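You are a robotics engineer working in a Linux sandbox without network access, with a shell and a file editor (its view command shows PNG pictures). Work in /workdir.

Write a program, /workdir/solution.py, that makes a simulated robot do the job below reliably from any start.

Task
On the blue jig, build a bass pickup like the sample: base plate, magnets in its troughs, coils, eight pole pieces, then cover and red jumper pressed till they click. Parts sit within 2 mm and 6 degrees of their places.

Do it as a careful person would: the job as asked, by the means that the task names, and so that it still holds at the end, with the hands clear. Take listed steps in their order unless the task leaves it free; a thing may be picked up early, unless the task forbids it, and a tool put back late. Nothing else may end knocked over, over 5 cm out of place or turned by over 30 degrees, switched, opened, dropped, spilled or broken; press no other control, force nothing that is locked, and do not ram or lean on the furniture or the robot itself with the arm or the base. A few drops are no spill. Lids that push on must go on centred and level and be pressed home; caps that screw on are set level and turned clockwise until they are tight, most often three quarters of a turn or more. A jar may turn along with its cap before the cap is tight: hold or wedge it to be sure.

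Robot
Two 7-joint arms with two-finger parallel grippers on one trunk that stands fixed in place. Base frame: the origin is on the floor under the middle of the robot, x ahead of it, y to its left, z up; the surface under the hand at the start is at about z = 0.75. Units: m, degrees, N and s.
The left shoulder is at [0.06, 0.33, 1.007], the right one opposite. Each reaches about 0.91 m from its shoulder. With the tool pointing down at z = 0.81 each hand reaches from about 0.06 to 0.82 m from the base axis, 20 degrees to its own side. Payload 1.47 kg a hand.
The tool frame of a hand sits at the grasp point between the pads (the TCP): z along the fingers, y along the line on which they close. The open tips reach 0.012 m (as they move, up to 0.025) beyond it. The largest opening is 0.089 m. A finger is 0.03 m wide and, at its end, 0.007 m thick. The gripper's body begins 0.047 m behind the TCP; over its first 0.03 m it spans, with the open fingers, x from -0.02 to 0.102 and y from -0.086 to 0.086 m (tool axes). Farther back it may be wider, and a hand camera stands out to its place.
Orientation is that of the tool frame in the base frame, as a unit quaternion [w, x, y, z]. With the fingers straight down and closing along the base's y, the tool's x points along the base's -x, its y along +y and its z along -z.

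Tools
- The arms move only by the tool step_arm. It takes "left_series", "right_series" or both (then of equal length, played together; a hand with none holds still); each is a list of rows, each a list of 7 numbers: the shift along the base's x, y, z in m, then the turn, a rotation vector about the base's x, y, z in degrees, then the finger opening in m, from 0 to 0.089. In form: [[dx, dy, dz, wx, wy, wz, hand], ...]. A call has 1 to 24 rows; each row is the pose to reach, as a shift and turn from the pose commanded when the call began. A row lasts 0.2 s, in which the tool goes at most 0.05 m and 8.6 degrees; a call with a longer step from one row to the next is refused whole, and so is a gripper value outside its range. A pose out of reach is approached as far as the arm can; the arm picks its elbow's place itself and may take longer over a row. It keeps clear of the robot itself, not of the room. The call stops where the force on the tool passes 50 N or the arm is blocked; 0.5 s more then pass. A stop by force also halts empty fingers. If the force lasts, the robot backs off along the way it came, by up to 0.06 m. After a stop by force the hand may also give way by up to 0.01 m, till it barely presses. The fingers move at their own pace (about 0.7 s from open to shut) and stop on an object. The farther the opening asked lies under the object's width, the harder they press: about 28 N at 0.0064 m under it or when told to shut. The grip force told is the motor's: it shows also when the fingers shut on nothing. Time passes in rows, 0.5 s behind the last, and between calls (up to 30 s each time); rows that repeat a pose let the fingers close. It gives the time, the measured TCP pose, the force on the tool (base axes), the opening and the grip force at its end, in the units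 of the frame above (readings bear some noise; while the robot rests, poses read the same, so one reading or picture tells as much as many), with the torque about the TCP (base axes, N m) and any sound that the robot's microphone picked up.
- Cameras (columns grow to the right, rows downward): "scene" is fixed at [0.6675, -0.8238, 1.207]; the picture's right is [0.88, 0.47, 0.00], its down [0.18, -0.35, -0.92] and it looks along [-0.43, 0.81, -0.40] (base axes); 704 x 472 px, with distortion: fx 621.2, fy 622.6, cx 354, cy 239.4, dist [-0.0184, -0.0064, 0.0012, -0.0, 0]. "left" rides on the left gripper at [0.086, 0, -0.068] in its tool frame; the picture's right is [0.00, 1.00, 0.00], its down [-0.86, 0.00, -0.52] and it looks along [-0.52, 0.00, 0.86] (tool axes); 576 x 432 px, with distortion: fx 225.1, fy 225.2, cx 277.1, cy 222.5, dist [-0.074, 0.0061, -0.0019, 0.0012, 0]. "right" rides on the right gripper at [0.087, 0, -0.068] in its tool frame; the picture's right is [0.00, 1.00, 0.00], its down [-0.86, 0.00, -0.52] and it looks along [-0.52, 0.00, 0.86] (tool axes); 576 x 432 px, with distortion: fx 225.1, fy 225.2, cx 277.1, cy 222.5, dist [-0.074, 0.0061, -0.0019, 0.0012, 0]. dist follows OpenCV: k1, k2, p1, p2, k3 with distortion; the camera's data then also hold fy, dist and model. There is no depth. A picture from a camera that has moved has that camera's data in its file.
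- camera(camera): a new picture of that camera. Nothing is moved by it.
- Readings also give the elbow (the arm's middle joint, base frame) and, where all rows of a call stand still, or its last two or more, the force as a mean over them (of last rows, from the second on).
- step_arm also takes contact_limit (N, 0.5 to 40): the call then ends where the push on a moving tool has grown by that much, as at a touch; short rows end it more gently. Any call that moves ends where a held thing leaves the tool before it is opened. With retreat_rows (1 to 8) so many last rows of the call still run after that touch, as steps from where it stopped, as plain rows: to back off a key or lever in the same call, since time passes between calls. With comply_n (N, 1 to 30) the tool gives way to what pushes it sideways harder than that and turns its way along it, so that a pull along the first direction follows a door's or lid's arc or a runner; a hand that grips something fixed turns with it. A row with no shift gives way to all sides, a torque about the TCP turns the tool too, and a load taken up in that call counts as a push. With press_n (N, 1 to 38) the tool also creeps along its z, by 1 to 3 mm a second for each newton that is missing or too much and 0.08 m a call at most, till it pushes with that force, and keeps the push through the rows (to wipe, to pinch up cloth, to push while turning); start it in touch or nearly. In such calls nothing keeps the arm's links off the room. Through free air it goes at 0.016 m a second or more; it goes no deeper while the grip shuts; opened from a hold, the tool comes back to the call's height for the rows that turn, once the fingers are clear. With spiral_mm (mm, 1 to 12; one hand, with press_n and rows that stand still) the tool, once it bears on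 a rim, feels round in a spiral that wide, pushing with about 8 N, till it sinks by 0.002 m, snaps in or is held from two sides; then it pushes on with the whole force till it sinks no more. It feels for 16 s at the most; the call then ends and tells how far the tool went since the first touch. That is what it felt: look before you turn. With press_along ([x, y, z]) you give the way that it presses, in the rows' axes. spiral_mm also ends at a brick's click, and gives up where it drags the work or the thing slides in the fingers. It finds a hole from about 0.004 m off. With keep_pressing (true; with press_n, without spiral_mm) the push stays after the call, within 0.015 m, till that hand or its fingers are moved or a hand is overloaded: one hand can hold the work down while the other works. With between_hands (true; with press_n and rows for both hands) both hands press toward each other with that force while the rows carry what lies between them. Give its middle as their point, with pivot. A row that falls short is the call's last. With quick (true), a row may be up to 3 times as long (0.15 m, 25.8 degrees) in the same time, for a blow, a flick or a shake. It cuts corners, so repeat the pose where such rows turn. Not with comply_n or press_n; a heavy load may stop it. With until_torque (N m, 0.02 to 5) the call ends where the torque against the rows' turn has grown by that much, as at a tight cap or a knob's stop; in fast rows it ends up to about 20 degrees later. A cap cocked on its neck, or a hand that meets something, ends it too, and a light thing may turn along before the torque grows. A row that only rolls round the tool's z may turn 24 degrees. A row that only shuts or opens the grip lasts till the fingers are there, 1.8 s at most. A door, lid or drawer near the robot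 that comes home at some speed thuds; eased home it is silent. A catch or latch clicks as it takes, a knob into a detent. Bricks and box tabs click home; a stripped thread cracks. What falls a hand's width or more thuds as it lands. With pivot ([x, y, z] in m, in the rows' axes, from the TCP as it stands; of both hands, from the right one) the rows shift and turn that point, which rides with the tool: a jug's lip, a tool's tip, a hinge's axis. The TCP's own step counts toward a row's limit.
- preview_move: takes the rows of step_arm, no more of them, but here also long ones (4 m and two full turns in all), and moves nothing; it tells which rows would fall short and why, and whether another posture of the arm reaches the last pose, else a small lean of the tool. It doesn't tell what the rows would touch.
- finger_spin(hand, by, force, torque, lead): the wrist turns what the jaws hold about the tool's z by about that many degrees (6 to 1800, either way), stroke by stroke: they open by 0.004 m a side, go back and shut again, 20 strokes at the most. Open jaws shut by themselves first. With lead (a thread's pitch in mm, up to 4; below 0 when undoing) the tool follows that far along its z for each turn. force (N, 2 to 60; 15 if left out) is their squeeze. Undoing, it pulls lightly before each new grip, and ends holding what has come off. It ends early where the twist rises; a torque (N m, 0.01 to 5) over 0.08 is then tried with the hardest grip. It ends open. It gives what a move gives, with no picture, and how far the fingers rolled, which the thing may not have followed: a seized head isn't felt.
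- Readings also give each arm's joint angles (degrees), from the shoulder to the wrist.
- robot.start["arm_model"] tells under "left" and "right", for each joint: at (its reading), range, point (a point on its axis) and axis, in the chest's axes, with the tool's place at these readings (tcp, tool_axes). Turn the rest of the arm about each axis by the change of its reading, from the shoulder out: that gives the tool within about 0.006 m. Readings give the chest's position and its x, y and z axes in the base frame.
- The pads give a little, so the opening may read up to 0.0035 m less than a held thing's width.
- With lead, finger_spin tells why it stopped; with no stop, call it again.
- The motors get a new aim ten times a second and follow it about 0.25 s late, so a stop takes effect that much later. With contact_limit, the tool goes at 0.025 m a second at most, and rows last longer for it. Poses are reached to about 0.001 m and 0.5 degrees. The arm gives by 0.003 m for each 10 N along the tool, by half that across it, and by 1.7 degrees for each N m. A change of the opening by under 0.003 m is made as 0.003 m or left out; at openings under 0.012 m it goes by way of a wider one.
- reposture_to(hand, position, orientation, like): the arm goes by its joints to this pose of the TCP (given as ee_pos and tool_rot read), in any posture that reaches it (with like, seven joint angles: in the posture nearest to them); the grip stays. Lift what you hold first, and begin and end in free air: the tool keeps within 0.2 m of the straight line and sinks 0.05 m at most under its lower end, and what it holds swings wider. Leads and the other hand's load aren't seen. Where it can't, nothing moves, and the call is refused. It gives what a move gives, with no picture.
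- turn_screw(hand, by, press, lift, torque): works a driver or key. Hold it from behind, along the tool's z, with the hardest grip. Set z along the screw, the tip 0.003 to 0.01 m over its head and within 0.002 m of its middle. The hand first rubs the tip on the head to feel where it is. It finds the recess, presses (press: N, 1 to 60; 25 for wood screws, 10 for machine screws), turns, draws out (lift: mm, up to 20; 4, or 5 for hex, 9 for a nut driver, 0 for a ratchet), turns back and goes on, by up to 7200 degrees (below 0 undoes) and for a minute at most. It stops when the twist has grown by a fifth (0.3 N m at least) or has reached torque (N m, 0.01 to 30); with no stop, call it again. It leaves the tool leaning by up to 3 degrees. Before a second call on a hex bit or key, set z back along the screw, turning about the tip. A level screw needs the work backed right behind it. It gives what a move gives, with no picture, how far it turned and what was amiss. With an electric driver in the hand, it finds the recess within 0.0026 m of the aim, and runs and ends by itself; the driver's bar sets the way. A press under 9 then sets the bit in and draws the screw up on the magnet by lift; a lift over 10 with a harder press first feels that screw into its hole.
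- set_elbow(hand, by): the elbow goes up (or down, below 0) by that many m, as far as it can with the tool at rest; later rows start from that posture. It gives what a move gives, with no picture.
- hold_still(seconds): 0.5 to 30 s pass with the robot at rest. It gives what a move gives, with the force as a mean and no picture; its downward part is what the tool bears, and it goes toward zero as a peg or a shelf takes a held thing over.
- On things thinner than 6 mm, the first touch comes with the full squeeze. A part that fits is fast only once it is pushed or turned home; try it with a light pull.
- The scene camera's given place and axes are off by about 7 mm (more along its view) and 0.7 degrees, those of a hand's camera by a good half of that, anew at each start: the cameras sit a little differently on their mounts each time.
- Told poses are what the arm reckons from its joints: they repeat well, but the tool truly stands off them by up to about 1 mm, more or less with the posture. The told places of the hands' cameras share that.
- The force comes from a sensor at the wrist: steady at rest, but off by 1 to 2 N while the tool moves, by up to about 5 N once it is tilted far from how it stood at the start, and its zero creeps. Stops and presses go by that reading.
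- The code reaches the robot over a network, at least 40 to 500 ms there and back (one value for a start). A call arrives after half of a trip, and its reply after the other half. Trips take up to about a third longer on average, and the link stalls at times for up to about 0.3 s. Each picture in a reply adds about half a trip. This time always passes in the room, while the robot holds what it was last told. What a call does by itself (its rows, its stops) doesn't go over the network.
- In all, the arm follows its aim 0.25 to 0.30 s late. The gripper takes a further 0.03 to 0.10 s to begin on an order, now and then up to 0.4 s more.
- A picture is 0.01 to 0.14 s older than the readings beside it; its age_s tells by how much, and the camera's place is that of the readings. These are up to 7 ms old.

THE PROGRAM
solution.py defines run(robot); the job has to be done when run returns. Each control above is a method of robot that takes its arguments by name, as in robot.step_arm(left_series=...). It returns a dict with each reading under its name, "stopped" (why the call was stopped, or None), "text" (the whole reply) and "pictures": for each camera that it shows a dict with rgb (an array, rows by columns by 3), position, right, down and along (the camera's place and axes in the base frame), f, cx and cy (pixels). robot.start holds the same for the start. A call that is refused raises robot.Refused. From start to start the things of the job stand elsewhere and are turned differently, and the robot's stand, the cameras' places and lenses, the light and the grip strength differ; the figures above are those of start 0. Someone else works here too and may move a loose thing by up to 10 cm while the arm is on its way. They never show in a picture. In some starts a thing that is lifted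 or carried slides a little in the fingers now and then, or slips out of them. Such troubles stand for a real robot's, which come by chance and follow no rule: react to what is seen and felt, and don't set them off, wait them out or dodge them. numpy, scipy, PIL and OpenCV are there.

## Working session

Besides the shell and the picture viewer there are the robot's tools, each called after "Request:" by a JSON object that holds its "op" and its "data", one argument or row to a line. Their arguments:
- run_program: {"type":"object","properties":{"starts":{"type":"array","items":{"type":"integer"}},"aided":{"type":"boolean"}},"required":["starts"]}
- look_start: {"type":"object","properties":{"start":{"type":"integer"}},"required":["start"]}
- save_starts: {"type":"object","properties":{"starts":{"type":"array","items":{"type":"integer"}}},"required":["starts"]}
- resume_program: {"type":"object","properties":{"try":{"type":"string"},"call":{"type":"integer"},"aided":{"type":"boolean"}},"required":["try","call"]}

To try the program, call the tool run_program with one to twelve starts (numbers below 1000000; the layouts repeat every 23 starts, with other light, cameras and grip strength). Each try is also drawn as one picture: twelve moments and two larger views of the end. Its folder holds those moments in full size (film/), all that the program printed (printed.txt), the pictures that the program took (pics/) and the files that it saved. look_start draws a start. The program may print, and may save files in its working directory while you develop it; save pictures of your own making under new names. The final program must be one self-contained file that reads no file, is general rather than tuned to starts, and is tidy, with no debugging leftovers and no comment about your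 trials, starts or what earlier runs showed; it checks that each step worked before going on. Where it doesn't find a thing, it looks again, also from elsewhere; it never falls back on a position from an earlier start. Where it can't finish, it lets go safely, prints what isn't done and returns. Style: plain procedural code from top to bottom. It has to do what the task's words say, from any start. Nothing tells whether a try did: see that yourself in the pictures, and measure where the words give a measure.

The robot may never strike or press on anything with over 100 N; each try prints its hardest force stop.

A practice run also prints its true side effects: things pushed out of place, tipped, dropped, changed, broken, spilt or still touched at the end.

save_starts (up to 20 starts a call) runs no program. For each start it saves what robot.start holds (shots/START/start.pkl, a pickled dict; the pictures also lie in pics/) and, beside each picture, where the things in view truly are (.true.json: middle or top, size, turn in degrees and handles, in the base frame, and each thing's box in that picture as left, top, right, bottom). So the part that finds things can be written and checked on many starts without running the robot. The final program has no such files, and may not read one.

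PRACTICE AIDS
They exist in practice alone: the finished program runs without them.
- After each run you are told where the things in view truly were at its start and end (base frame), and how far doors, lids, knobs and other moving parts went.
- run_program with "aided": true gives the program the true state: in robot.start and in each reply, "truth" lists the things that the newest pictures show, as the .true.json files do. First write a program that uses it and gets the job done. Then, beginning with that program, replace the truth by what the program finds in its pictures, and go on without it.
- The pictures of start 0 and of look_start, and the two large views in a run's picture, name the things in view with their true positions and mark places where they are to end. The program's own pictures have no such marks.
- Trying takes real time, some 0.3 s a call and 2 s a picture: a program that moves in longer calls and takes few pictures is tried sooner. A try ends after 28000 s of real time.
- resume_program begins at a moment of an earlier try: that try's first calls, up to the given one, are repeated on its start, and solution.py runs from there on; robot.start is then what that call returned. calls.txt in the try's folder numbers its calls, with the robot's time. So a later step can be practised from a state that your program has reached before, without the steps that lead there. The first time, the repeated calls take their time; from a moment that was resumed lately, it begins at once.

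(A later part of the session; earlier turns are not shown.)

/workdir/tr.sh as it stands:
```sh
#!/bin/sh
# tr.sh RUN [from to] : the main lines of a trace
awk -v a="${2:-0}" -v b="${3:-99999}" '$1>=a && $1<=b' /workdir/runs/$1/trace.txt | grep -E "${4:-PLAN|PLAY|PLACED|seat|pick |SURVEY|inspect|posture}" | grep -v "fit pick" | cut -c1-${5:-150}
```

Request:
{"op": "run_program", "data": {
  "starts": [0,2,9,11,15,17],
  "aided": true
}}

```text
start 0: the program ran to its end; ended at 1226 s after 578 calls; force stops 0; side effects: none; picture: runs/016_start0/film.png
truly, at the start (base frame, m): base plate middle [0.387, 0.413, 0.756], turned 81.0 degrees; magnet bar middle [0.432, 0.135, 0.764], turned -92.0 degrees; wound coil middle [0.527, 0.298, 0.756], turned -78.0 degrees; magnet bar middle [0.384, 0.134, 0.764], turned -87.0 degrees; wound coil middle [0.425, 0.241, 0.756], turned -176.0 degrees; pole piece middle [0.305, -0.096, 0.759], turned 104.0 degrees; pole piece middle [0.361, -0.374, 0.759], turned -117.0 degrees; pole piece middle [0.391, 0.06, 0.759], turned -154.0 degrees; pole piece middle [0.652, -0.154, 0.759], turned -129.0 degrees; pole piece middle [0.39, -0.129, 0.759], turned 106.0 degrees; pole piece middle [0.539, -0.091, 0.759], turned 91.0 degrees; pole piece middle [0.356, 0.063, 0.759], turned -21.0 degrees; pole piece middle [0.543, -0.037, 0.759], turned 125.0 degrees; pickup cover middle [0.46, -0.204, 0.759], turned -112.0 degrees; red jumper middle [0.312, 0.076, 0.756], turned 75.0 degrees; cross screwdriver middle [0.595, 0.22, 0.765], turned -97.0 degrees
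truly, at the end (base frame, m): base plate middle [0.465, -0.045, 0.772], turned -90.0 degrees; pole piece middle [0.454, -0.035, 0.782], turned -92.0 degrees; pole piece middle [0.476, -0.016, 0.782], turned 122.0 degrees; pole piece middle [0.476, -0.054, 0.782], turned 120.0 degrees; pole piece middle [0.476, -0.035, 0.782], turned 61.0 degrees; pole piece middle [0.454, -0.054, 0.782], turned -79.0 degrees; pole piece middle [0.454, -0.073, 0.782], turned -79.0 degrees; pole piece middle [0.477, -0.073, 0.782], turned -109.0 degrees; pole piece middle [0.454, -0.016, 0.782], turned -56.0 degrees; pickup cover middle [0.465, -0.045, 0.78], turned -90.0 degrees; marker pen middle [0.585, -0.06, 0.759], turned -99.0 degrees; felt oiling block middle [0.662, -0.02, 0.763], turned 18.0 degrees; blue jig middle [0.465, -0.045, 0.762], turned -90.0 degrees; felt polishing block middle [0.68, 0.07, 0.763], turned -18.0 degrees; parts rest middle [0.442, 0.135, 0.756], turned -89.0 degrees; cork mat middle [0.805, -0.07, 0.752], turned -90.0 degrees
truly, parts that move: smallest hex key turns from 0 (shut) to 180 (open) degrees: -0 at the start, -0 to -0 on the way, -0 at the end; largest hex key turns from 0 (shut) to 180 (open) degrees: -0 at the start, -0 to -0 on the way, -0 at the end
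not done: the red jumper
real 1118 cpu 80 views 195

start 2: the program ran to its end; ended at 819 s after 487 calls; force stops 0; side effects: none; picture: runs/016_start2/film.png
truly, at the start (base frame, m): base plate middle [0.549, 0.79, 0.756], turned -81.0 degrees; magnet bar middle [0.479, 0.637, 0.764], turned -92.0 degrees; wound coil middle [0.424, 0.737, 0.756], turned 122.0 degrees; magnet bar middle [0.431, 0.635, 0.764], turned -87.0 degrees; wound coil middle [0.557, 0.894, 0.756], turned 1.0 degrees; pole piece middle [0.586, 0.342, 0.759], turned -61.0 degrees; pole piece middle [0.433, 0.46, 0.759], turned -162.0 degrees; pole piece middle [0.515, 0.57, 0.759], turned -1.0 degrees; pole piece middle [0.449, 0.374, 0.759], turned 114.0 degrees; pole piece middle [0.395, 0.096, 0.759], turned -75.0 degrees; pole piece middle [0.416, 0.562, 0.759], turned -156.0 degrees; pole piece middle [0.514, 0.334, 0.759], turned 39.0 degrees; pole piece middle [0.354, 0.153, 0.759], turned -113.0 degrees; pickup cover middle [0.384, 0.409, 0.759], turned 93.0 degrees; red jumper middle [0.455, 0.569, 0.756], turned 37.0 degrees; blue jig middle [0.515, 0.455, 0.762], turned -90.0 degrees
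truly, at the end (base frame, m): base plate middle [0.515, 0.455, 0.772], turned -90.0 degrees; pole piece middle [0.504, 0.445, 0.782], turned -147.0 degrees; pole piece middle [0.505, 0.426, 0.782], turned 101.0 degrees; pole piece middle [0.526, 0.483, 0.782], turned -92.0 degrees; pole piece middle [0.526, 0.426, 0.782], turned 25.0 degrees; pole piece middle [0.526, 0.445, 0.782], turned -168.0 degrees; pole piece middle [0.504, 0.483, 0.782], turned 116.0 degrees; pole piece middle [0.526, 0.464, 0.782], turned -56.0 degrees; pole piece middle [0.505, 0.464, 0.782], turned 151.0 degrees; pickup cover middle [0.515, 0.455, 0.78], turned -90.0 degrees; red jumper middle [0.485, 0.563, 0.757], turned 41.0 degrees; parts rest middle [0.489, 0.637, 0.756], turned -89.0 degrees; blue jig middle [0.515, 0.455, 0.762], turned -90.0 degrees; marker pen middle [0.635, 0.44, 0.759], turned -99.0 degrees; cross screwdriver middle [0.645, 0.72, 0.765], turned -97.0 degrees; felt oiling block middle [0.712, 0.48, 0.763], turned 18.0 degrees
not done: the red jumper
real 811 cpu 82 views 132

start 9: the program ran to its end; ended at 1259 s after 604 calls; force stops 0; side effects: none; picture: runs/016_start9/film.png
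truly, at the start (base frame, m): base plate middle [0.652, 0.333, 0.756], turned 179.0 degrees; magnet bar middle [0.617, 0.208, 0.764], turned -90.0 degrees; wound coil middle [0.507, 0.436, 0.756], turned 50.0 degrees; magnet bar middle [0.569, 0.206, 0.764], turned -85.0 degrees; wound coil middle [0.62, 0.46, 0.756], turned -52.0 degrees; pole piece middle [0.563, 0.073, 0.759], turned -49.0 degrees; pole piece middle [0.507, -0.24, 0.759], turned -25.0 degrees; pole piece middle [0.59, -0.054, 0.759], turned 108.0 degrees; pole piece middle [0.571, 0.027, 0.759], turned 172.0 degrees; pole piece middle [0.541, 0.039, 0.759], turned 170.0 degrees; pole piece middle [0.558, -0.041, 0.759], turned 90.0 degrees; pole piece middle [0.491, -0.032, 0.759], turned -78.0 degrees; pole piece middle [0.572, -0.253, 0.759], turned -128.0 degrees; pickup cover middle [0.639, -0.126, 0.759], turned -94.0 degrees; red jumper middle [0.528, 0.289, 0.756], turned -120.0 degrees; pole rack middle [0.56, -0.13, 0.754], turned -90.0 degrees
truly, at the end (base frame, m): base plate middle [0.665, 0.054, 0.772], turned -90.0 degrees; wound coil middle [0.655, 0.054, 0.779], turned -90.0 degrees; magnet bar middle [0.655, 0.054, 0.77], turned 90.0 degrees; wound coil middle [0.677, 0.054, 0.779], turned 90.0 degrees; pole piece middle [0.677, 0.044, 0.782], turned -144.0 degrees; pole piece middle [0.677, 0.025, 0.782], turned -79.0 degrees; pole piece middle [0.655, 0.063, 0.782], turned 101.0 degrees; pole piece middle [0.654, 0.082, 0.782], turned 78.0 degrees; pole piece middle [0.677, 0.083, 0.782], turned 78.0 degrees; pole piece middle [0.587, -0.014, 0.759], turned 58.0 degrees; pole piece middle [0.655, 0.044, 0.782], turned -79.0 degrees; pole piece middle [0.677, 0.063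, 0.782], turned -160.0 degrees; pickup cover middle [0.639, -0.126, 0.759], turned -94.0 degrees; red jumper middle [0.528, 0.289, 0.756], turned -120.0 degrees; blue jig middle [0.665, 0.055, 0.762], turned -90.0 degrees; pole rack middle [0.56, -0.13, 0.754], turned -90.0 degrees
not done: the pole pieces
real 1117 cpu 129 views 153

start 11: the program ran to its end; ended at 477 s after 265 calls; force stops 0; side effects: none; picture: runs/016_start11/film.png
truly, at the start (base frame, m): base plate middle [0.677, 0.39, 0.756], turned 8.0 degrees; magnet bar middle [0.572, 0.202, 0.764], turned -96.0 degrees; wound coil middle [0.58, 0.281, 0.756], turned 14.0 degrees; magnet bar middle [0.524, 0.204, 0.764], turned -91.0 degrees; wound coil middle [0.533, 0.401, 0.756], turned 1.0 degrees; pole piece middle [0.728, 0.157, 0.759], turned 22.0 degrees; pole piece middle [0.543, 0.105, 0.759], turned 175.0 degrees; pole piece middle [0.732, -0.128, 0.759], turned -105.0 degrees; pole piece middle [0.563, 0.054, 0.759], turned 16.0 degrees; pole piece middle [0.545, -0.013, 0.759], turned -67.0 degrees; pole piece middle [0.511, 0.007, 0.759], turned 41.0 degrees; pole piece middle [0.621, -0.062, 0.759], turned -42.0 degrees; pole piece middle [0.59, -0.277, 0.759], turned -21.0 degrees; pickup cover middle [0.68, -0.11, 0.759], turned -94.0 degrees; red jumper middle [0.764, 0.176, 0.756], turned 98.0 degrees; parts rest middle [0.582, 0.201, 0.756], turned -93.0 degrees
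truly, at the end (base frame, m): base plate middle [0.665, 0.055, 0.772], turned -90.0 degrees; magnet bar middle [0.676, 0.054, 0.77], turned -90.0 degrees; wound coil middle [0.568, 0.341, 0.756], turned 24.0 degrees; magnet bar middle [0.654, 0.054, 0.77], turned 91.0 degrees; wound coil middle [0.676, 0.054, 0.779], turned -90.0 degrees; pole piece middle [0.728, 0.157, 0.759], turned 22.0 degrees; pole piece middle [0.543, 0.105, 0.759], turned 175.0 degrees; pole piece middle [0.732, -0.128, 0.759], turned -105.0 degrees; pole piece middle [0.563, 0.054, 0.759], turned 16.0 degrees; pole piece middle [0.545, -0.013, 0.759], turned -67.0 degrees; pole piece middle [0.511, 0.007, 0.759], turned 41.0 degrees; pole piece middle [0.621, -0.062, 0.759], turned -42.0 degrees; pole piece middle [0.59, -0.277, 0.759], turned -21.0 degrees; pickup cover middle [0.68, -0.11, 0.759], turned -94.0 degrees; red jumper middle [0.764, 0.176, 0.756], turned 98.0 degrees; parts rest middle [0.582, 0.201, 0.756], turned -93.0 degrees
not done: the coils
real 375 cpu 22 views 79

start 15: the program ran to its end; ended at 144 s after 70 calls; force stops 0; side effects: none; picture: runs/016_start15/film.png
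truly, at the start (base frame, m): base plate middle [0.88, 0.191, 0.764], turned 60.0 degrees; magnet bar middle [0.743, 0.128, 0.764], turned -154.0 degrees; wound coil middle [0.912, 0.249, 0.756], turned -174.0 degrees; magnet bar middle [0.72, 0.17, 0.764], turned -149.0 degrees; wound coil middle [0.758, 0.261, 0.756], turned -18.0 degrees; pole piece middle [0.496, 0.022, 0.759], turned -88.0 degrees; pole piece middle [0.576, -0.159, 0.759], turned -44.0 degrees; pole piece middle [0.604, 0.048, 0.759], turned 66.0 degrees; pole piece middle [0.413, -0.001, 0.759], turned -172.0 degrees; pole piece middle [0.326, -0.23, 0.759], turned 131.0 degrees; pole piece middle [0.323, -0.171, 0.759], turned -81.0 degrees; pole piece middle [0.597, 0.118, 0.759], turned -39.0 degrees; pole piece middle [0.502, 0.086, 0.759], turned -80.0 degrees; pickup cover middle [0.477, -0.161, 0.759], turned 47.0 degrees; red jumper middle [0.633, -0.223, 0.756], turned -93.0 degrees; pole rack middle [0.41, -0.099, 0.754], turned -135.0 degrees
truly, at the end (base frame, m): base plate middle [0.88, 0.191, 0.764], turned 60.0 degrees; magnet bar middle [0.743, 0.128, 0.764], turned -154.0 degrees; wound coil middle [0.912, 0.249, 0.756], turned -174.0 degrees; magnet bar middle [0.72, 0.17, 0.764], turned -149.0 degrees; wound coil middle [0.758, 0.261, 0.756], turned -18.0 degrees; pole piece middle [0.496, 0.022, 0.759], turned -88.0 degrees; pole piece middle [0.576, -0.159, 0.759], turned -44.0 degrees; pole piece middle [0.604, 0.048, 0.759], turned 66.0 degrees; pole piece middle [0.413, -0.001, 0.759], turned -172.0 degrees; pole piece middle [0.326, -0.23, 0.759], turned 131.0 degrees; pole piece middle [0.323, -0.171, 0.759], turned -81.0 degrees; pole piece middle [0.597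, 0.118, 0.759], turned -39.0 degrees; pole piece middle [0.502, 0.086, 0.759], turned -80.0 degrees; pickup cover middle [0.477, -0.161, 0.759], turned 47.0 degrees; red jumper middle [0.633, -0.223, 0.756], turned -93.0 degrees; parts rest middle [0.747, 0.119, 0.756], turned -151.0 degrees
not done: the base plate
real 114 cpu 8 views 30

start 17: the program ran to its end; ended at 533 s after 281 calls; force stops 0; side effects: none; picture: runs/016_start17/film.png
truly, at the start (base frame, m): base plate middle [0.862, 0.191, 0.763], turned -122.0 degrees; magnet bar middle [0.719, 0.084, 0.764], turned -145.0 degrees; wound coil middle [0.791, 0.278, 0.756], turned -116.0 degrees; magnet bar middle [0.689, 0.122, 0.764], turned -140.0 degrees; wound coil middle [0.808, 0.167, 0.756], turned -102.0 degrees; pole piece middle [0.556, -0.071, 0.759], turned -13.0 degrees; pole piece middle [0.712, -0.268, 0.759], turned -41.0 degrees; pole piece middle [0.619, 0.008, 0.759], turned 81.0 degrees; pole piece middle [0.541, 0.045, 0.759], turned -129.0 degrees; pole piece middle [0.613, 0.088, 0.759], turned 78.0 degrees; pole piece middle [0.35, -0.173, 0.759], turned -21.0 degrees; pole piece middle [0.336, -0.22, 0.759], turned 33.0 degrees; pole piece middle [0.433, -0.054, 0.759], turned -173.0 degrees; pickup cover middle [0.556, -0.217, 0.759], turned -120.0 degrees; red jumper middle [0.586, -0.017, 0.756], turned 141.0 degrees; pole rack middle [0.446, -0.134, 0.754], turned -135.0 degrees
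truly, at the end (base frame, m): base plate middle [0.651, -0.077, 0.772], turned -135.0 degrees; magnet bar middle [0.658, -0.085, 0.77], turned -136.0 degrees; wound coil middle [0.791, 0.278, 0.756], turned -116.0 degrees; magnet bar middle [0.643, -0.069, 0.77], turned 45.0 degrees; wound coil middle [0.807, 0.167, 0.756], turned -102.0 degrees; pole piece middle [0.556, -0.071, 0.759], turned -13.0 degrees; pole piece middle [0.712, -0.268, 0.759], turned -41.0 degrees; pole piece middle [0.619, 0.008, 0.759], turned 81.0 degrees; pole piece middle [0.541, 0.045, 0.759], turned -129.0 degrees; pole piece middle [0.613, 0.088, 0.759], turned 78.0 degrees; pole piece middle [0.35, -0.173, 0.759], turned -21.0 degrees; pole piece middle [0.336, -0.22, 0.759], turned 33.0 degrees; pole piece middle [0.433, -0.054, 0.759], turned -173.0 degrees; pickup cover middle [0.556, -0.217, 0.759], turned -120.0 degrees; red jumper middle [0.586, -0.017, 0.756], turned 141.0 degrees; blue jig middle [0.651, -0.078, 0.762], turned -135.0 degrees
not done: the magnets
real 412 cpu 33 views 76
```

```bash
cd /workdir; F="PLAY|PLACED.*None|seat F|pick F|SURVEY|None|posture|fetch|raise|none"; for k in 0 2 9 11 15 17; do echo "== $k"; ./tr.sh 016_start$k 0 9999 "$F" 170 | grep -v "SURVEY {}"; done
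```

```text
== 0
 195 v41 SURVEY {'wide': False}
 860 v118   PLAY right {'press_n': 30, 'press_along': [0, 0, -1]} None at [465.3 -44.5 798.4] F [-12.4  -8.8  30.6] 
 865 v118   PLAY right  fell short at [464.9 -45.  805.1] F [ 0.1 -0.1 -0.5] 
 898 v124 PLAN right raise tilt 55 skew 0 clash 0.0 [-87. -80.  29.]
 926 v125   PLAY right  stopped in row 13 (right hand): the held thing left the tool; the commanded pose is now th at [378.3  42.2 839.3] F [ 0.4 -0.2 -0.3] heard: thud
 928 v125   PLAY right  None at [378.1  42.3 839.2] F [ 0.2 -0.1 -0.1] heard: thud
 944 v127 inspect red jumper [378.  21. 750.] None
 980 v135 PLAN right fetch tilt 10 skew 0 clash 13.0 [101.  96.  29.]
 988 v136 pick False None gap 23.6 F [-0.1  0.  -0.2]
1001 v138 inspect red jumper [ 576. -120.  756.] None
1026 v144 inspect red jumper [596.   4. 750.] None
1072 v158 SURVEY {'wide': False}
1090 v160 inspect red jumper [712. 186. 750.] None
1095 v162 inspect red jumper [714. 189. 750.] None
1101 v164 inspect red jumper [597.   3. 750.] None
1176 v188 SURVEY {'wide': True}
1199 v190 inspect red jumper [596.   3. 750.] None
1212 v192 inspect red jumper [ 576. -122.  750.] None
1225 v194 inspect red jumper [596.   4. 750.] None
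== 2
 243 v48 PLAN left fetch tilt 20 skew 0 clash 0.0 [-352.   28.   30.]
 624 v108   PLAY left {'press_n': 30, 'press_along': [0, 0, -1]} None at [515.6 455.5 799.5] F [-12.   -2.5  30.5] 
 642 v113 PLAN left raise tilt 55 skew 0 clash 0.0 [-123.  -28.   29.]
 650 v114 pick False None gap 21.3 F [ 0.2 -0.1 -0.1]
 652 v114   PLAY left  fell short at [441.6 559.2 805.7] F [ 0.   0.  -0.4] 
 667 v118 PLAN left raise tilt 55 skew 0 clash 0.0 [-123.  -28.   29.]
 690 v119   posture left [146.4, -76.4, -163.1, 31.9, 164.5, -92.8, -175.1] [0.3149, 0.4821, 1.0271]
 691 v119   posture left [146.4, -76.9, -162.8, 31.5, 164.2, -92.6, -175.0] [0.3161, 0.4809, 1.0239]
 693 v119   posture left [144.5, -78.7, -153.0, 31.3, 155.1, -92.9, -172.1] [0.3149, 0.4831, 1.0191]
 695 v119   posture left [144.5, -78.7, -153.0, 31.3, 155.1, -92.9, -172.1] [0.3149, 0.4831, 1.0191]
 696 v119   posture left [144.0, -76.4, -151.6, 32.4, 154.4, -94.6, -171.5] [0.3139, 0.4839, 1.0311]
 700 v119   posture left [146.2, -70.5, -163.9, 35.5, 166.0, -94.8, -174.9] [0.3119, 0.4808, 1.0569]
 701 v119   posture left [138.1, -40.0, -153.1, 86.9, 160.1, -58.3, -159.6] [0.243, 0.4621, 1.2018]
 703 v120   posture left [118.7, -44.3, -136.6, 88.2, 146.9, -61.4, -159.5] [0.2032, 0.5161, 1.1899]
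 706 v121   posture left [116.3, -58.2, -118.3, 87.9, 125.8, -67.7, -171.4] [0.2169, 0.5449, 1.14]
 708 v122   posture left [116.2, -58.4, -118.5, 88.2, 125.5, -67.4, -171.1] [0.218, 0.545, 1.139]
 710 v122   posture left [116.6, -60.3, -119.4, 88.8, 123.6, -65.7, -170.0] [0.2211, 0.548, 1.1298]
 712 v122   posture left [116.6, -60.3, -119.4, 88.8, 123.6, -65.7, -170.0] [0.2211, 0.548, 1.1298]
 713 v122   posture left [116.1, -59.5, -118.2, 88.6, 124.1, -67.1, -170.3] [0.218, 0.548, 1.134]
 715 v122   PLAY left  fell short at [492.  519.  836.2] F [-0.2  0.1  1.2] left hand out of reach, approached as far as the arm can: row 6 (row 6: joint 6, 7 at its end 
 715 v122 seat False
 721 v122   posture left [111.9, -75.9, -99.2, 88.2, 104.5, -81.8, -147.4] [0.215, 0.576, 1.07]
 722 v122   posture left [112.0, -76.3, -99.5, 88.2, 104.2, -81.5, -147.3] [0.2149, 0.5759, 1.0678]
 724 v122   posture left [112.0, -76.9, -100.0, 88.4, 103.6, -80.8, -147.1] [0.216, 0.577, 1.0649]
 726 v122   posture left [112.0, -76.9, -100.0, 88.4, 103.6, -80.8, -147.1] [0.216, 0.577, 1.0649]
 727 v122   posture left [111.9, -75.4, -98.3, 87.9, 105.0, -82.7, -147.6] [0.2148, 0.5761, 1.0741]
 731 v122   posture left [111.8, -73.5, -96.0, 86.8, 106.9, -85.3, -148.3] [0.2129, 0.5729, 1.0851]
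 732 v122   posture left [115.7, -68.2, -100.4, 88.8, 112.2, -80.9, -130.3] [0.226, 0.5559, 1.1071]
 734 v123   posture left [106.1, -69.3, -99.3, 88.8, 111.0, -81.8, -139.3] [0.1869, 0.582, 1.1018]
 737 v124   posture left [111.9, -73.9, -99.3, 88.4, 106.4, -81.5, -162.1] [0.2142, 0.574, 1.0799]
 738 v125   posture left [111.9, -74.2, -99.5, 88.5, 106.1, -81.2, -162.0] [0.214, 0.574, 1.078]
 741 v125   posture left [112.0, -75.7, -101.0, 89.2, 104.5, -79.5, -161.3] [0.2151, 0.576, 1.0701]
 743 v125   posture left [112.1, -75.7, -100.9, 89.1, 104.5, -79.6, -161.4] [0.215, 0.5761, 1.0689]
 744 v125   posture left [112.0, -74.9, -99.9, 88.8, 105.3, -80.7, -161.7] [0.2149, 0.5749, 1.0741]
 746 v125   PLAY left  fell short at [499.6 519.7 835.9] F [-0.2  0.1  1.1] left hand out of reach, approached as far as the arm can: row 6 (row 6: joint 6, 7 at its end 
 746 v125 seat False
 751 v125   posture left [111.7, -77.1, -97.7, 89.0, 102.9, -82.9, -161.5] [0.214, 0.578, 1.066]
 752 v125   posture left [111.7, -77.4, -98.0, 89.1, 102.6, -82.5, -161.5] [0.215, 0.578, 1.0642]
 755 v125   posture left [111.8, -78.0, -98.6, 89.3, 101.9, -81.9, -161.2] [0.215, 0.5779, 1.06]
 756 v125   posture left [111.8, -78.0, -98.6, 89.3, 101.9, -81.9, -161.2] [0.215, 0.5779, 1.06]
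 758 v125   posture left [111.6, -76.6, -96.9, 88.8, 103.4, -83.7, -161.7] [0.2142, 0.5769, 1.069]
 761 v125   posture left [111.6, -74.6, -94.6, 87.6, 105.3, -86.4, -162.5] [0.2129, 0.5741, 1.0809]
 763 v125   posture left [115.7, -68.5, -100.0, 88.6, 111.9, -81.2, -130.2] [0.2259, 0.556, 1.106]
 765 v126   posture left [105.9, -69.6, -98.8, 88.8, 110.8, -82.1, -139.2] [0.1859, 0.583, 1.102]
 768 v127   posture left [111.7, -74.2, -98.9, 88.5, 106.3, -81.8, -162.1] [0.213, 0.5753, 1.0789]
 769 v128   posture left [111.8, -74.5, -99.2, 88.6, 106.0, -81.5, -162.0] [0.2141, 0.5749, 1.0769]
 772 v128   posture left [111.8, -76.0, -100.6, 89.3, 104.5, -79.9, -161.5] [0.2151, 0.577, 1.069]
 774 v128   posture left [111.8, -76.0, -100.6, 89.3, 104.5, -79.9, -161.5] [0.2138, 0.5769, 1.069]
 775 v128   posture left [111.8, -75.2, -99.7, 88.9, 105.3, -80.9, -161.8] [0.214, 0.5761, 1.0728]
 777 v128   PLAY left  fell short at [498.  518.9 836.7] F [-0.2 -0.1  0.9] left hand out of reach, approached as far as the arm can: row 6 (row 6: joint 6, 7 at its end 
 777 v128 seat False
 782 v128   posture left [111.8, -77.1, -97.9, 88.6, 103.3, -82.7, -161.5] [0.215, 0.577, 1.0652]
 783 v128   posture left [111.8, -77.4, -98.2, 88.6, 103.0, -82.3, -161.5] [0.2149, 0.5782, 1.063]
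 786 v128   posture left [111.9, -78.0, -98.7, 88.7, 102.5, -81.8, -161.4] [0.216, 0.578, 1.06]
 787 v128   posture left [111.9, -78.0, -98.7, 88.7, 102.5, -81.8, -161.4] [0.216, 0.578, 1.06]
 788 v128   posture left [111.7, -76.5, -97.0, 88.2, 103.9, -83.7, -161.8] [0.2141, 0.5771, 1.0691]
 792 v128   posture left [111.8, -74.7, -94.8, 87.0, 105.7, -86.2, -162.6] [0.214, 0.574, 1.08]
 794 v128   posture left [116.0, -68.2, -100.5, 88.4, 112.3, -80.8, -130.5] [0.2271, 0.555, 1.1068]
 796 v129   posture left [106.2, -69.2, -99.4, 88.7, 111.2, -81.6, -139.4] [0.187, 0.5819, 1.103]
 799 v130   posture left [112.3, -74.0, -99.4, 87.7, 106.6, -81.5, -162.5] [0.216, 0.573, 1.079]
 800 v131   posture left [112.1, -74.3, -99.7, 88.2, 106.3, -81.1, -162.2] [0.215, 0.5742, 1.0782]
 803 v131   posture left [112.3, -75.8, -101.0, 88.5, 104.8, -79.7, -161.8] [0.2161, 0.5749, 1.0691]
 804 v131   posture left [112.3, -75.7, -101.0, 88.5, 104.8, -79.7, -161.9] [0.2161, 0.5749, 1.0691]
 806 v131   posture left [112.2, -74.9, -100.0, 88.2, 105.6, -80.8, -162.1] [0.216, 0.5749, 1.0739]
 807 v131   PLAY left  fell short at [499.6 518.9 836.7] F [-0.3  0.   1. ] left hand out of reach, approached as far as the arm can: row 6 (row 6: joint 6, 7 at its end 
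 807 v131 seat False
 813 v131   posture left [111.6, -77.0, -97.9, 89.1, 103.0, -82.5, -161.5] [0.2142, 0.5781, 1.0661]
 814 v131   posture left [111.7, -77.3, -98.2, 89.1, 102.8, -82.3, -161.4] [0.2141, 0.5779, 1.064]
 816 v131   posture left [111.7, -77.9, -98.7, 89.2, 102.2, -81.7, -161.2] [0.2149, 0.5781, 1.0608]
 818 v131   posture left [111.7, -77.9, -98.7, 89.2, 102.2, -81.7, -161.2] [0.2149, 0.5781, 1.0608]
 819 v131   posture left [111.6, -76.4, -97.0, 88.7, 103.7, -83.5, -161.7] [0.2139, 0.577, 1.07]
== 9
 374 v66 SURVEY {'wide': False}
 397 v69 pick False None gap 0.0 F [-0.3  0.   2.9]
 406 v71 PLAN left fetch tilt 0 skew 0 clash 4.0 [-333. -136.   27.]
 446 v75 pick False None gap 0.0 F [-0.3  0.4  3. ]
 537 v88 PLAN right fetch tilt 0 skew 75 clash 0.0 [ 304. -112.   29.]
 671 v102   PLAY right  fell short at [656.6  -5.6 839.6] F [ 1.8  0.2 -0.1] right hand out of reach, approached as far as the arm can: row 3 (row 3: joint 1 at its end (
 671 v102 seat False
 714 v105   PLAY right  fell short at [657.9  -3.7 838.9] F [1.2 0.4 0.4] right hand out of reach, approached as far as the arm can: row 4 (row 4: joint 1 at its end (1 i
 714 v105 seat False
 834 v118   PLAY right  fell short at [639.2  34.6 840. ] F [ 1.3  0.  -0.4] right hand out of reach, approached as far as the arm can: row 1 (row 1: joint 1 at its end (
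 834 v118 seat False
 924 v126   PLAY right  fell short at [630.5  31.5 840.4] F [ 1.   0.  -0.6] right hand out of reach, approached as far as the arm can: row 14 (row 14: joint 1 at its end
 924 v126 seat False
 966 v129   PLAY right  fell short at [619.   29.9 839.8] F [ 0.9  0.1 -0.3] right hand out of reach, approached as far as the arm can: row 20 (row 20: joint 1 at its end
 966 v129 seat False
1054 v137   PLAY right  fell short at [637.6  13.7 839.7] F [ 1.6 -0.1 -0.2] right hand out of reach, approached as far as the arm can: row 14 (row 14: joint 1 at its end
1054 v137 seat False
1093 v140   PLAY right  fell short at [635.7  15.8 839.5] F [0.9 0.2 0.1] right hand out of reach, approached as far as the arm can: row 12 (row 12: joint 1 at its end (1
1093 v140 seat False
1132 v143   PLAY right  fell short at [635.4  14.3 839.2] F [ 1.3  0.  -0.4] right hand out of reach, approached as far as the arm can: row 12 (row 12: joint 1 at its end
1132 v143 seat False
1170 v146   PLAY right  fell short at [634.7  16.2 838.8] F [ 1.   0.4 -0.4] right hand out of reach, approached as far as the arm can: row 12 (row 12: joint 1 at its end
1170 v146 seat False
1208 v149   PLAY right  fell short at [636.5  15.7 839.3] F [ 1.4  0.1 -0.4] right hand out of reach, approached as far as the arm can: row 13 (row 13: joint 1 at its end
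1208 v149 seat False
1245 v152   PLAY right  fell short at [636.   14.5 839.4] F [ 1.  -0.1 -0.4] right hand out of reach, approached as far as the arm can: row 12 (row 12: joint 1 at its end
1245 v152 seat False
== 11
 218 v39 PLACED magnet None
 234 v42 pick False None gap 18.9 F [-0.8  0.8  2.8]
 383 v63 pick False None gap 0.0 F [-0.2  0.1  2.7]
 401 v66 pick False None gap 0.0 F [-0.7 -0.1  3.6]
 419 v69 pick False None gap 0.0 F [-0.4 -0.2  3.8]
 438 v72 pick False None gap 0.0 F [-1.  -0.3  4. ]
 456 v75 pick False None gap 0.0 F [-0.4  0.4  3.5]
 474 v78 pick False None gap 0.0 F [-0.4 -0.2  3.2]
== 15
 143 v29 PLAN none
== 17
 137 v29 PLAN left fetch tilt 54 skew -24 clash 0.0 [-6. -9. 42.]
 148 v30 pick False None gap 0.0 F [-0.1  0.2  0.4]
 159 v32 PLAN left fetch tilt 54 skew -24 clash 0.0 [-6. -9. 42.]
 172 v33 pick False None gap 0.0 F [-0.3 -1.2  5.9]
 183 v35 PLAN left fetch tilt 54 skew -24 clash 0.0 [-6. -9. 42.]
 197 v36 pick False None gap 0.0 F [-1.4 -0.3  5.6]
 208 v38 PLAN left fetch tilt 54 skew -12 clash 0.0 [ -2. -23.  42.]
 290 v47 PLAN left fetch tilt 0 skew 0 clash 0.0 [-80. -96.  26.]
 390 v57   PLAY left  fell short at [663.1   9.  833.2] F [0.1 0.  0. ] left hand out of reach, approached as far as the arm can: row 18 (row 18: joint 1 at its end (1 is
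 390 v57 seat False
 421 v60   PLAY left  fell short at [656.6   4.4 833.2] F [ 0.1 -0.3  1. ] left hand out of reach, approached as far as the arm can: row 6 (row 6: joint 1 at its end (1 i
 421 v60 seat False
 479 v66 PLACED magnet None
 493 v69 pick False None gap 0.0 F [ 0.   0.1 -0.2]
 511 v72 pick False None gap 0.0 F [ 0.   0.1 -0.1]
 530 v75 pick False None gap 0.0 F [ 0.   0.1 -0.1]
```

```bash
cd /workdir && wc -l src/*.py && cat build.sh && cat dev.py
```

```text
  220 src/a_base.py
  209 src/b_cam.py
  116 src/c_parts.py
  112 src/d_bench.py
  131 src/e_locate.py
  161 src/f_plan.py
  206 src/g_act.py
   67 src/h_main.py
 1222 total
#!/bin/sh
# build.sh [dev [RUN SNAP]]
cd /workdir; cat src/*.py > solution.py; [ "$1" = dev ] && cat dev.py >> solution.py
if [ -n "$2" ]; then sed -i "s/^RESUME = None/RESUME = ('$2', $3)/" solution.py; grep "SNAP $3 " runs/$2/trace.txt; fi
python3 -m py_compile solution.py


import pickle, time, traceback, sys, os
RESUME = None
LOG = {"views": [], "truth": [], "fits": [], "snaps": []}
TRACE = []; CALLS = [0]; DONE = []; SEEN = set()
_run = run
class _Counting:
    def __init__(self, robot): self._robot = robot; self.start = robot.start; self.Refused = robot.Refused
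    def __getattr__(self, name):
        inner = getattr(self._robot, name)
        def call(*a, **k):
            CALLS[0] += 1
            return inner(*a, **k)
        return call
def _p(pose, ref=None):
    if pose is None: return "None"
    if ref is not None: pose = inverse(ref) @ pose
    return "[%.1f %.1f %.1f|%.1f %.1f %.1f]" % (*(pose[:3, 3] * 1000), *turn_between(np.eye(4), pose))
def _say(*a): TRACE.append(" ".join(map(str, ("%4.0f v%d" % (state["reading"]["time"], len(LOG["views"]) - 1), *a))))
def take_view(hand):
    reply = state["robot"].camera(camera=hand)
    view = make_view(hand, reply["pictures"][hand], measured(hand), finger_gap(hand))
    view["n"] = len(LOG["views"]); view["time"] = state["reading"]["time"]; view["tag"] = traceback.extract_stack()[-2].name
    LOG["views"].append(view); LOG["truth"].append(reply.get("truth"))
    return view
def _wrap(name, after):
    inner = globals()[name]
    def outer(*a, **k):
        r = inner(*a, **k)
        after(r, *a, **k)
        return r
    globals()[name] = outer
def _fit(r, outline, views, pose, *a, **k):
    who = traceback.extract_stack()[-3].name
    LOG["fits"].append((who, [v.get("n") for v in views], outline.astype(np.float32), pose, r[0], r[1]))
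    if who not in ("refine", "find_jig", "<genexpr>"): _say("  fit", who, len(outline), _p(r[0], pose), "%.2f" % r[1])
def _play(r, hand, poses, **k):
    R = state["reading"]; J = R[hand + "_joint angles"]
    extra = [l for l in R["text"].splitlines() if any(w in l.lower() for w in ("sound", "click", "thud", "spiral", "felt", "short", "press")) and not l.startswith("stopped")]
    why = str(r)
    if "as much as was asked" in why: why = "touch"
    if (r and why != "touch") or extra or k.get("press_n", 0) > 6: _say("  PLAY", hand, k or "", why[:90], "at", np.round(measured(hand)[:3, 3] * 1000, 1), "F", np.round(R[hand + "_force"], 1), " / ".join(extra)[:260])
    key = (str(r)[-30:], tuple(k), bool(extra))
    if key not in SEEN: SEEN.add(key); LOG.setdefault("texts", []).append((list(R), R["text"]))
    if abs(J[4]) > 100 or R[hand + "_elbow"][2] < 0.97: _say("  posture", hand, J, R[hand + "_elbow"])
def _choose(r, job, part, pose):
    if r is None: return _say("PLAN none")
    _say("PLAN", r["hand"], "direct" if r["put"] is None else "raise" if r.get("raises") else "fetch", "tilt %.0f" % np.degrees(np.arcsin(r["grip"][2, 0])),
         "skew %.0f" % (wrap(2 * (heading(r["take"][:3, 1]) - heading(r["grip"][:3, 1]))) / 2), "clash", clash(pose @ r["take"], r["width"], r["gap"], pose[2, 3]),
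         "" if r["put"] is None else np.round(apply(inverse(state["bench"]), r["put"][:3, 3]) * 1000))
def _plain(): return {k: v for k, v in state.items() if k not in ("robot", "reading", "heard", "survey")}
PARTS_BY_NAME = {k: v for k, v in globals().items() if isinstance(v, dict) and "shades" in v}
def _snap():
    s = _plain(); s["fixtures"] = [([k for k, v in PARTS_BY_NAME.items() if v is p][0], a, b) for p, a, b in s["fixtures"]]
    LOG["snaps"].append({"call": CALLS[0], "state": pickle.dumps(s), "survey": [v["n"] for v in state["survey"]], "done": list(DONE), "reading": {k: v for k, v in state["reading"].items() if k != "pictures"}})
    _say("SNAP", len(LOG["snaps"]) - 1, "call", CALLS[0])
_wrap("fit", _fit); _wrap("play", _play); _wrap("choose", _choose)
_wrap("refine", lambda r, part, views, pose: _say("  refine", part["name"], _p(r[0]), "%.2f" % r[1]))
_wrap("inspect", lambda r, kinds, point, *a: _say("inspect", kinds[0]["name"], np.round(point * 1000), "None" if r is None else ("lying " if "upright" in r[0] else "") + _p(r[1])))
_wrap("survey", lambda r, **k: _say("SURVEY", k))
_wrap("pick", lambda r, plan, part, pose: _say("pick", r is not None, _p(r, plan["grip"]), "gap %.1f" % (finger_gap(plan["hand"]) * 1000), "F", np.round(state["reading"][plan["hand"] + "_force"], 1)))
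_wrap("lower", lambda r, hand, height, **k: _say("  lower left %.2f" % (r * 1000), "touch" if state["reading"]["stopped"] else "", "z %.2f" % (measured(hand)[2, 3] * 1000), "F", np.round(state["reading"][hand + "_force"], 1)))
_wrap("settle", lambda r, hand, goal: _say("  settle", _p(measured(hand), goal)) if norm(measured(hand)[:2, 3] - goal[:2, 3]) > 0.0003 else None)
_wrap("wiggle", lambda r, hand, goal, reach: _say("  wiggle", reach, "z %.2f" % (measured(hand)[2, 3] * 1000), _p(measured(hand), goal)))
_wrap("line_up", lambda r, job, hand, grip: _say("  goal z %.2f" % (r[2, 3] * 1000), _p(r, state["jig"][hand] @ job["place"] @ grip)))
_wrap("seat", lambda r, *a: _say("seat", r))
_wrap("placed", lambda r, job, hand: _say("PLACED", job["part"]["name"], _p(r, job["place"])))
_install, _prepare = install, prepare
SKIP = []
def install(job):
    if SKIP: return SKIP.pop(0)
    r = _install(job)
    if r is not None: DONE.append(r); _snap()
    return r
def prepare():
    if RESUME is None:
        r = _prepare()
        if r: _snap()
        return r
    return True
def _resume(robot):
    old = pickle.load(open("/workdir/runs/%s/log.pkl" % RESUME[0], "rb")); snap = old["snaps"][RESUME[1]]
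    state.update(pickle.loads(snap["state"])); state.update(robot=robot, reading=snap["reading"], heard="")
    state["fixtures"] = [(PARTS_BY_NAME[p], a, b) for p, a, b in state["fixtures"]]
    state["survey"] = []
    for n in snap["survey"]:
        v = old["views"][n]; v["rgb"] = cv2.imdecode(v["rgb"], 1); v["n"] = len(LOG["views"])
        LOG["views"].append(v); LOG["truth"].append(old["truth"][n]); state["survey"].append(v)
    SKIP.extend(snap["done"]); DONE.extend(snap["done"]); CALLS[0] = snap["call"]
def run(robot):
    t0 = time.time(); c0 = time.process_time()
    if RESUME: globals()["begin"] = _resume
    try:
        _run(_Counting(robot))
    except Exception:
        print(traceback.format_exc())
    LOG["state"] = _plain()
    for v in LOG["views"]: v["rgb"] = cv2.imencode(".png", v["rgb"])[1]
    pickle.dump(LOG, open("log.pkl", "wb"))
    with open("trace.txt", "w") as f: f.write("\n".join(TRACE) + "\n")
    print("real", round(time.time() - t0), "cpu", round(time.process_time() - c0), "views", len(LOG["views"]))
```

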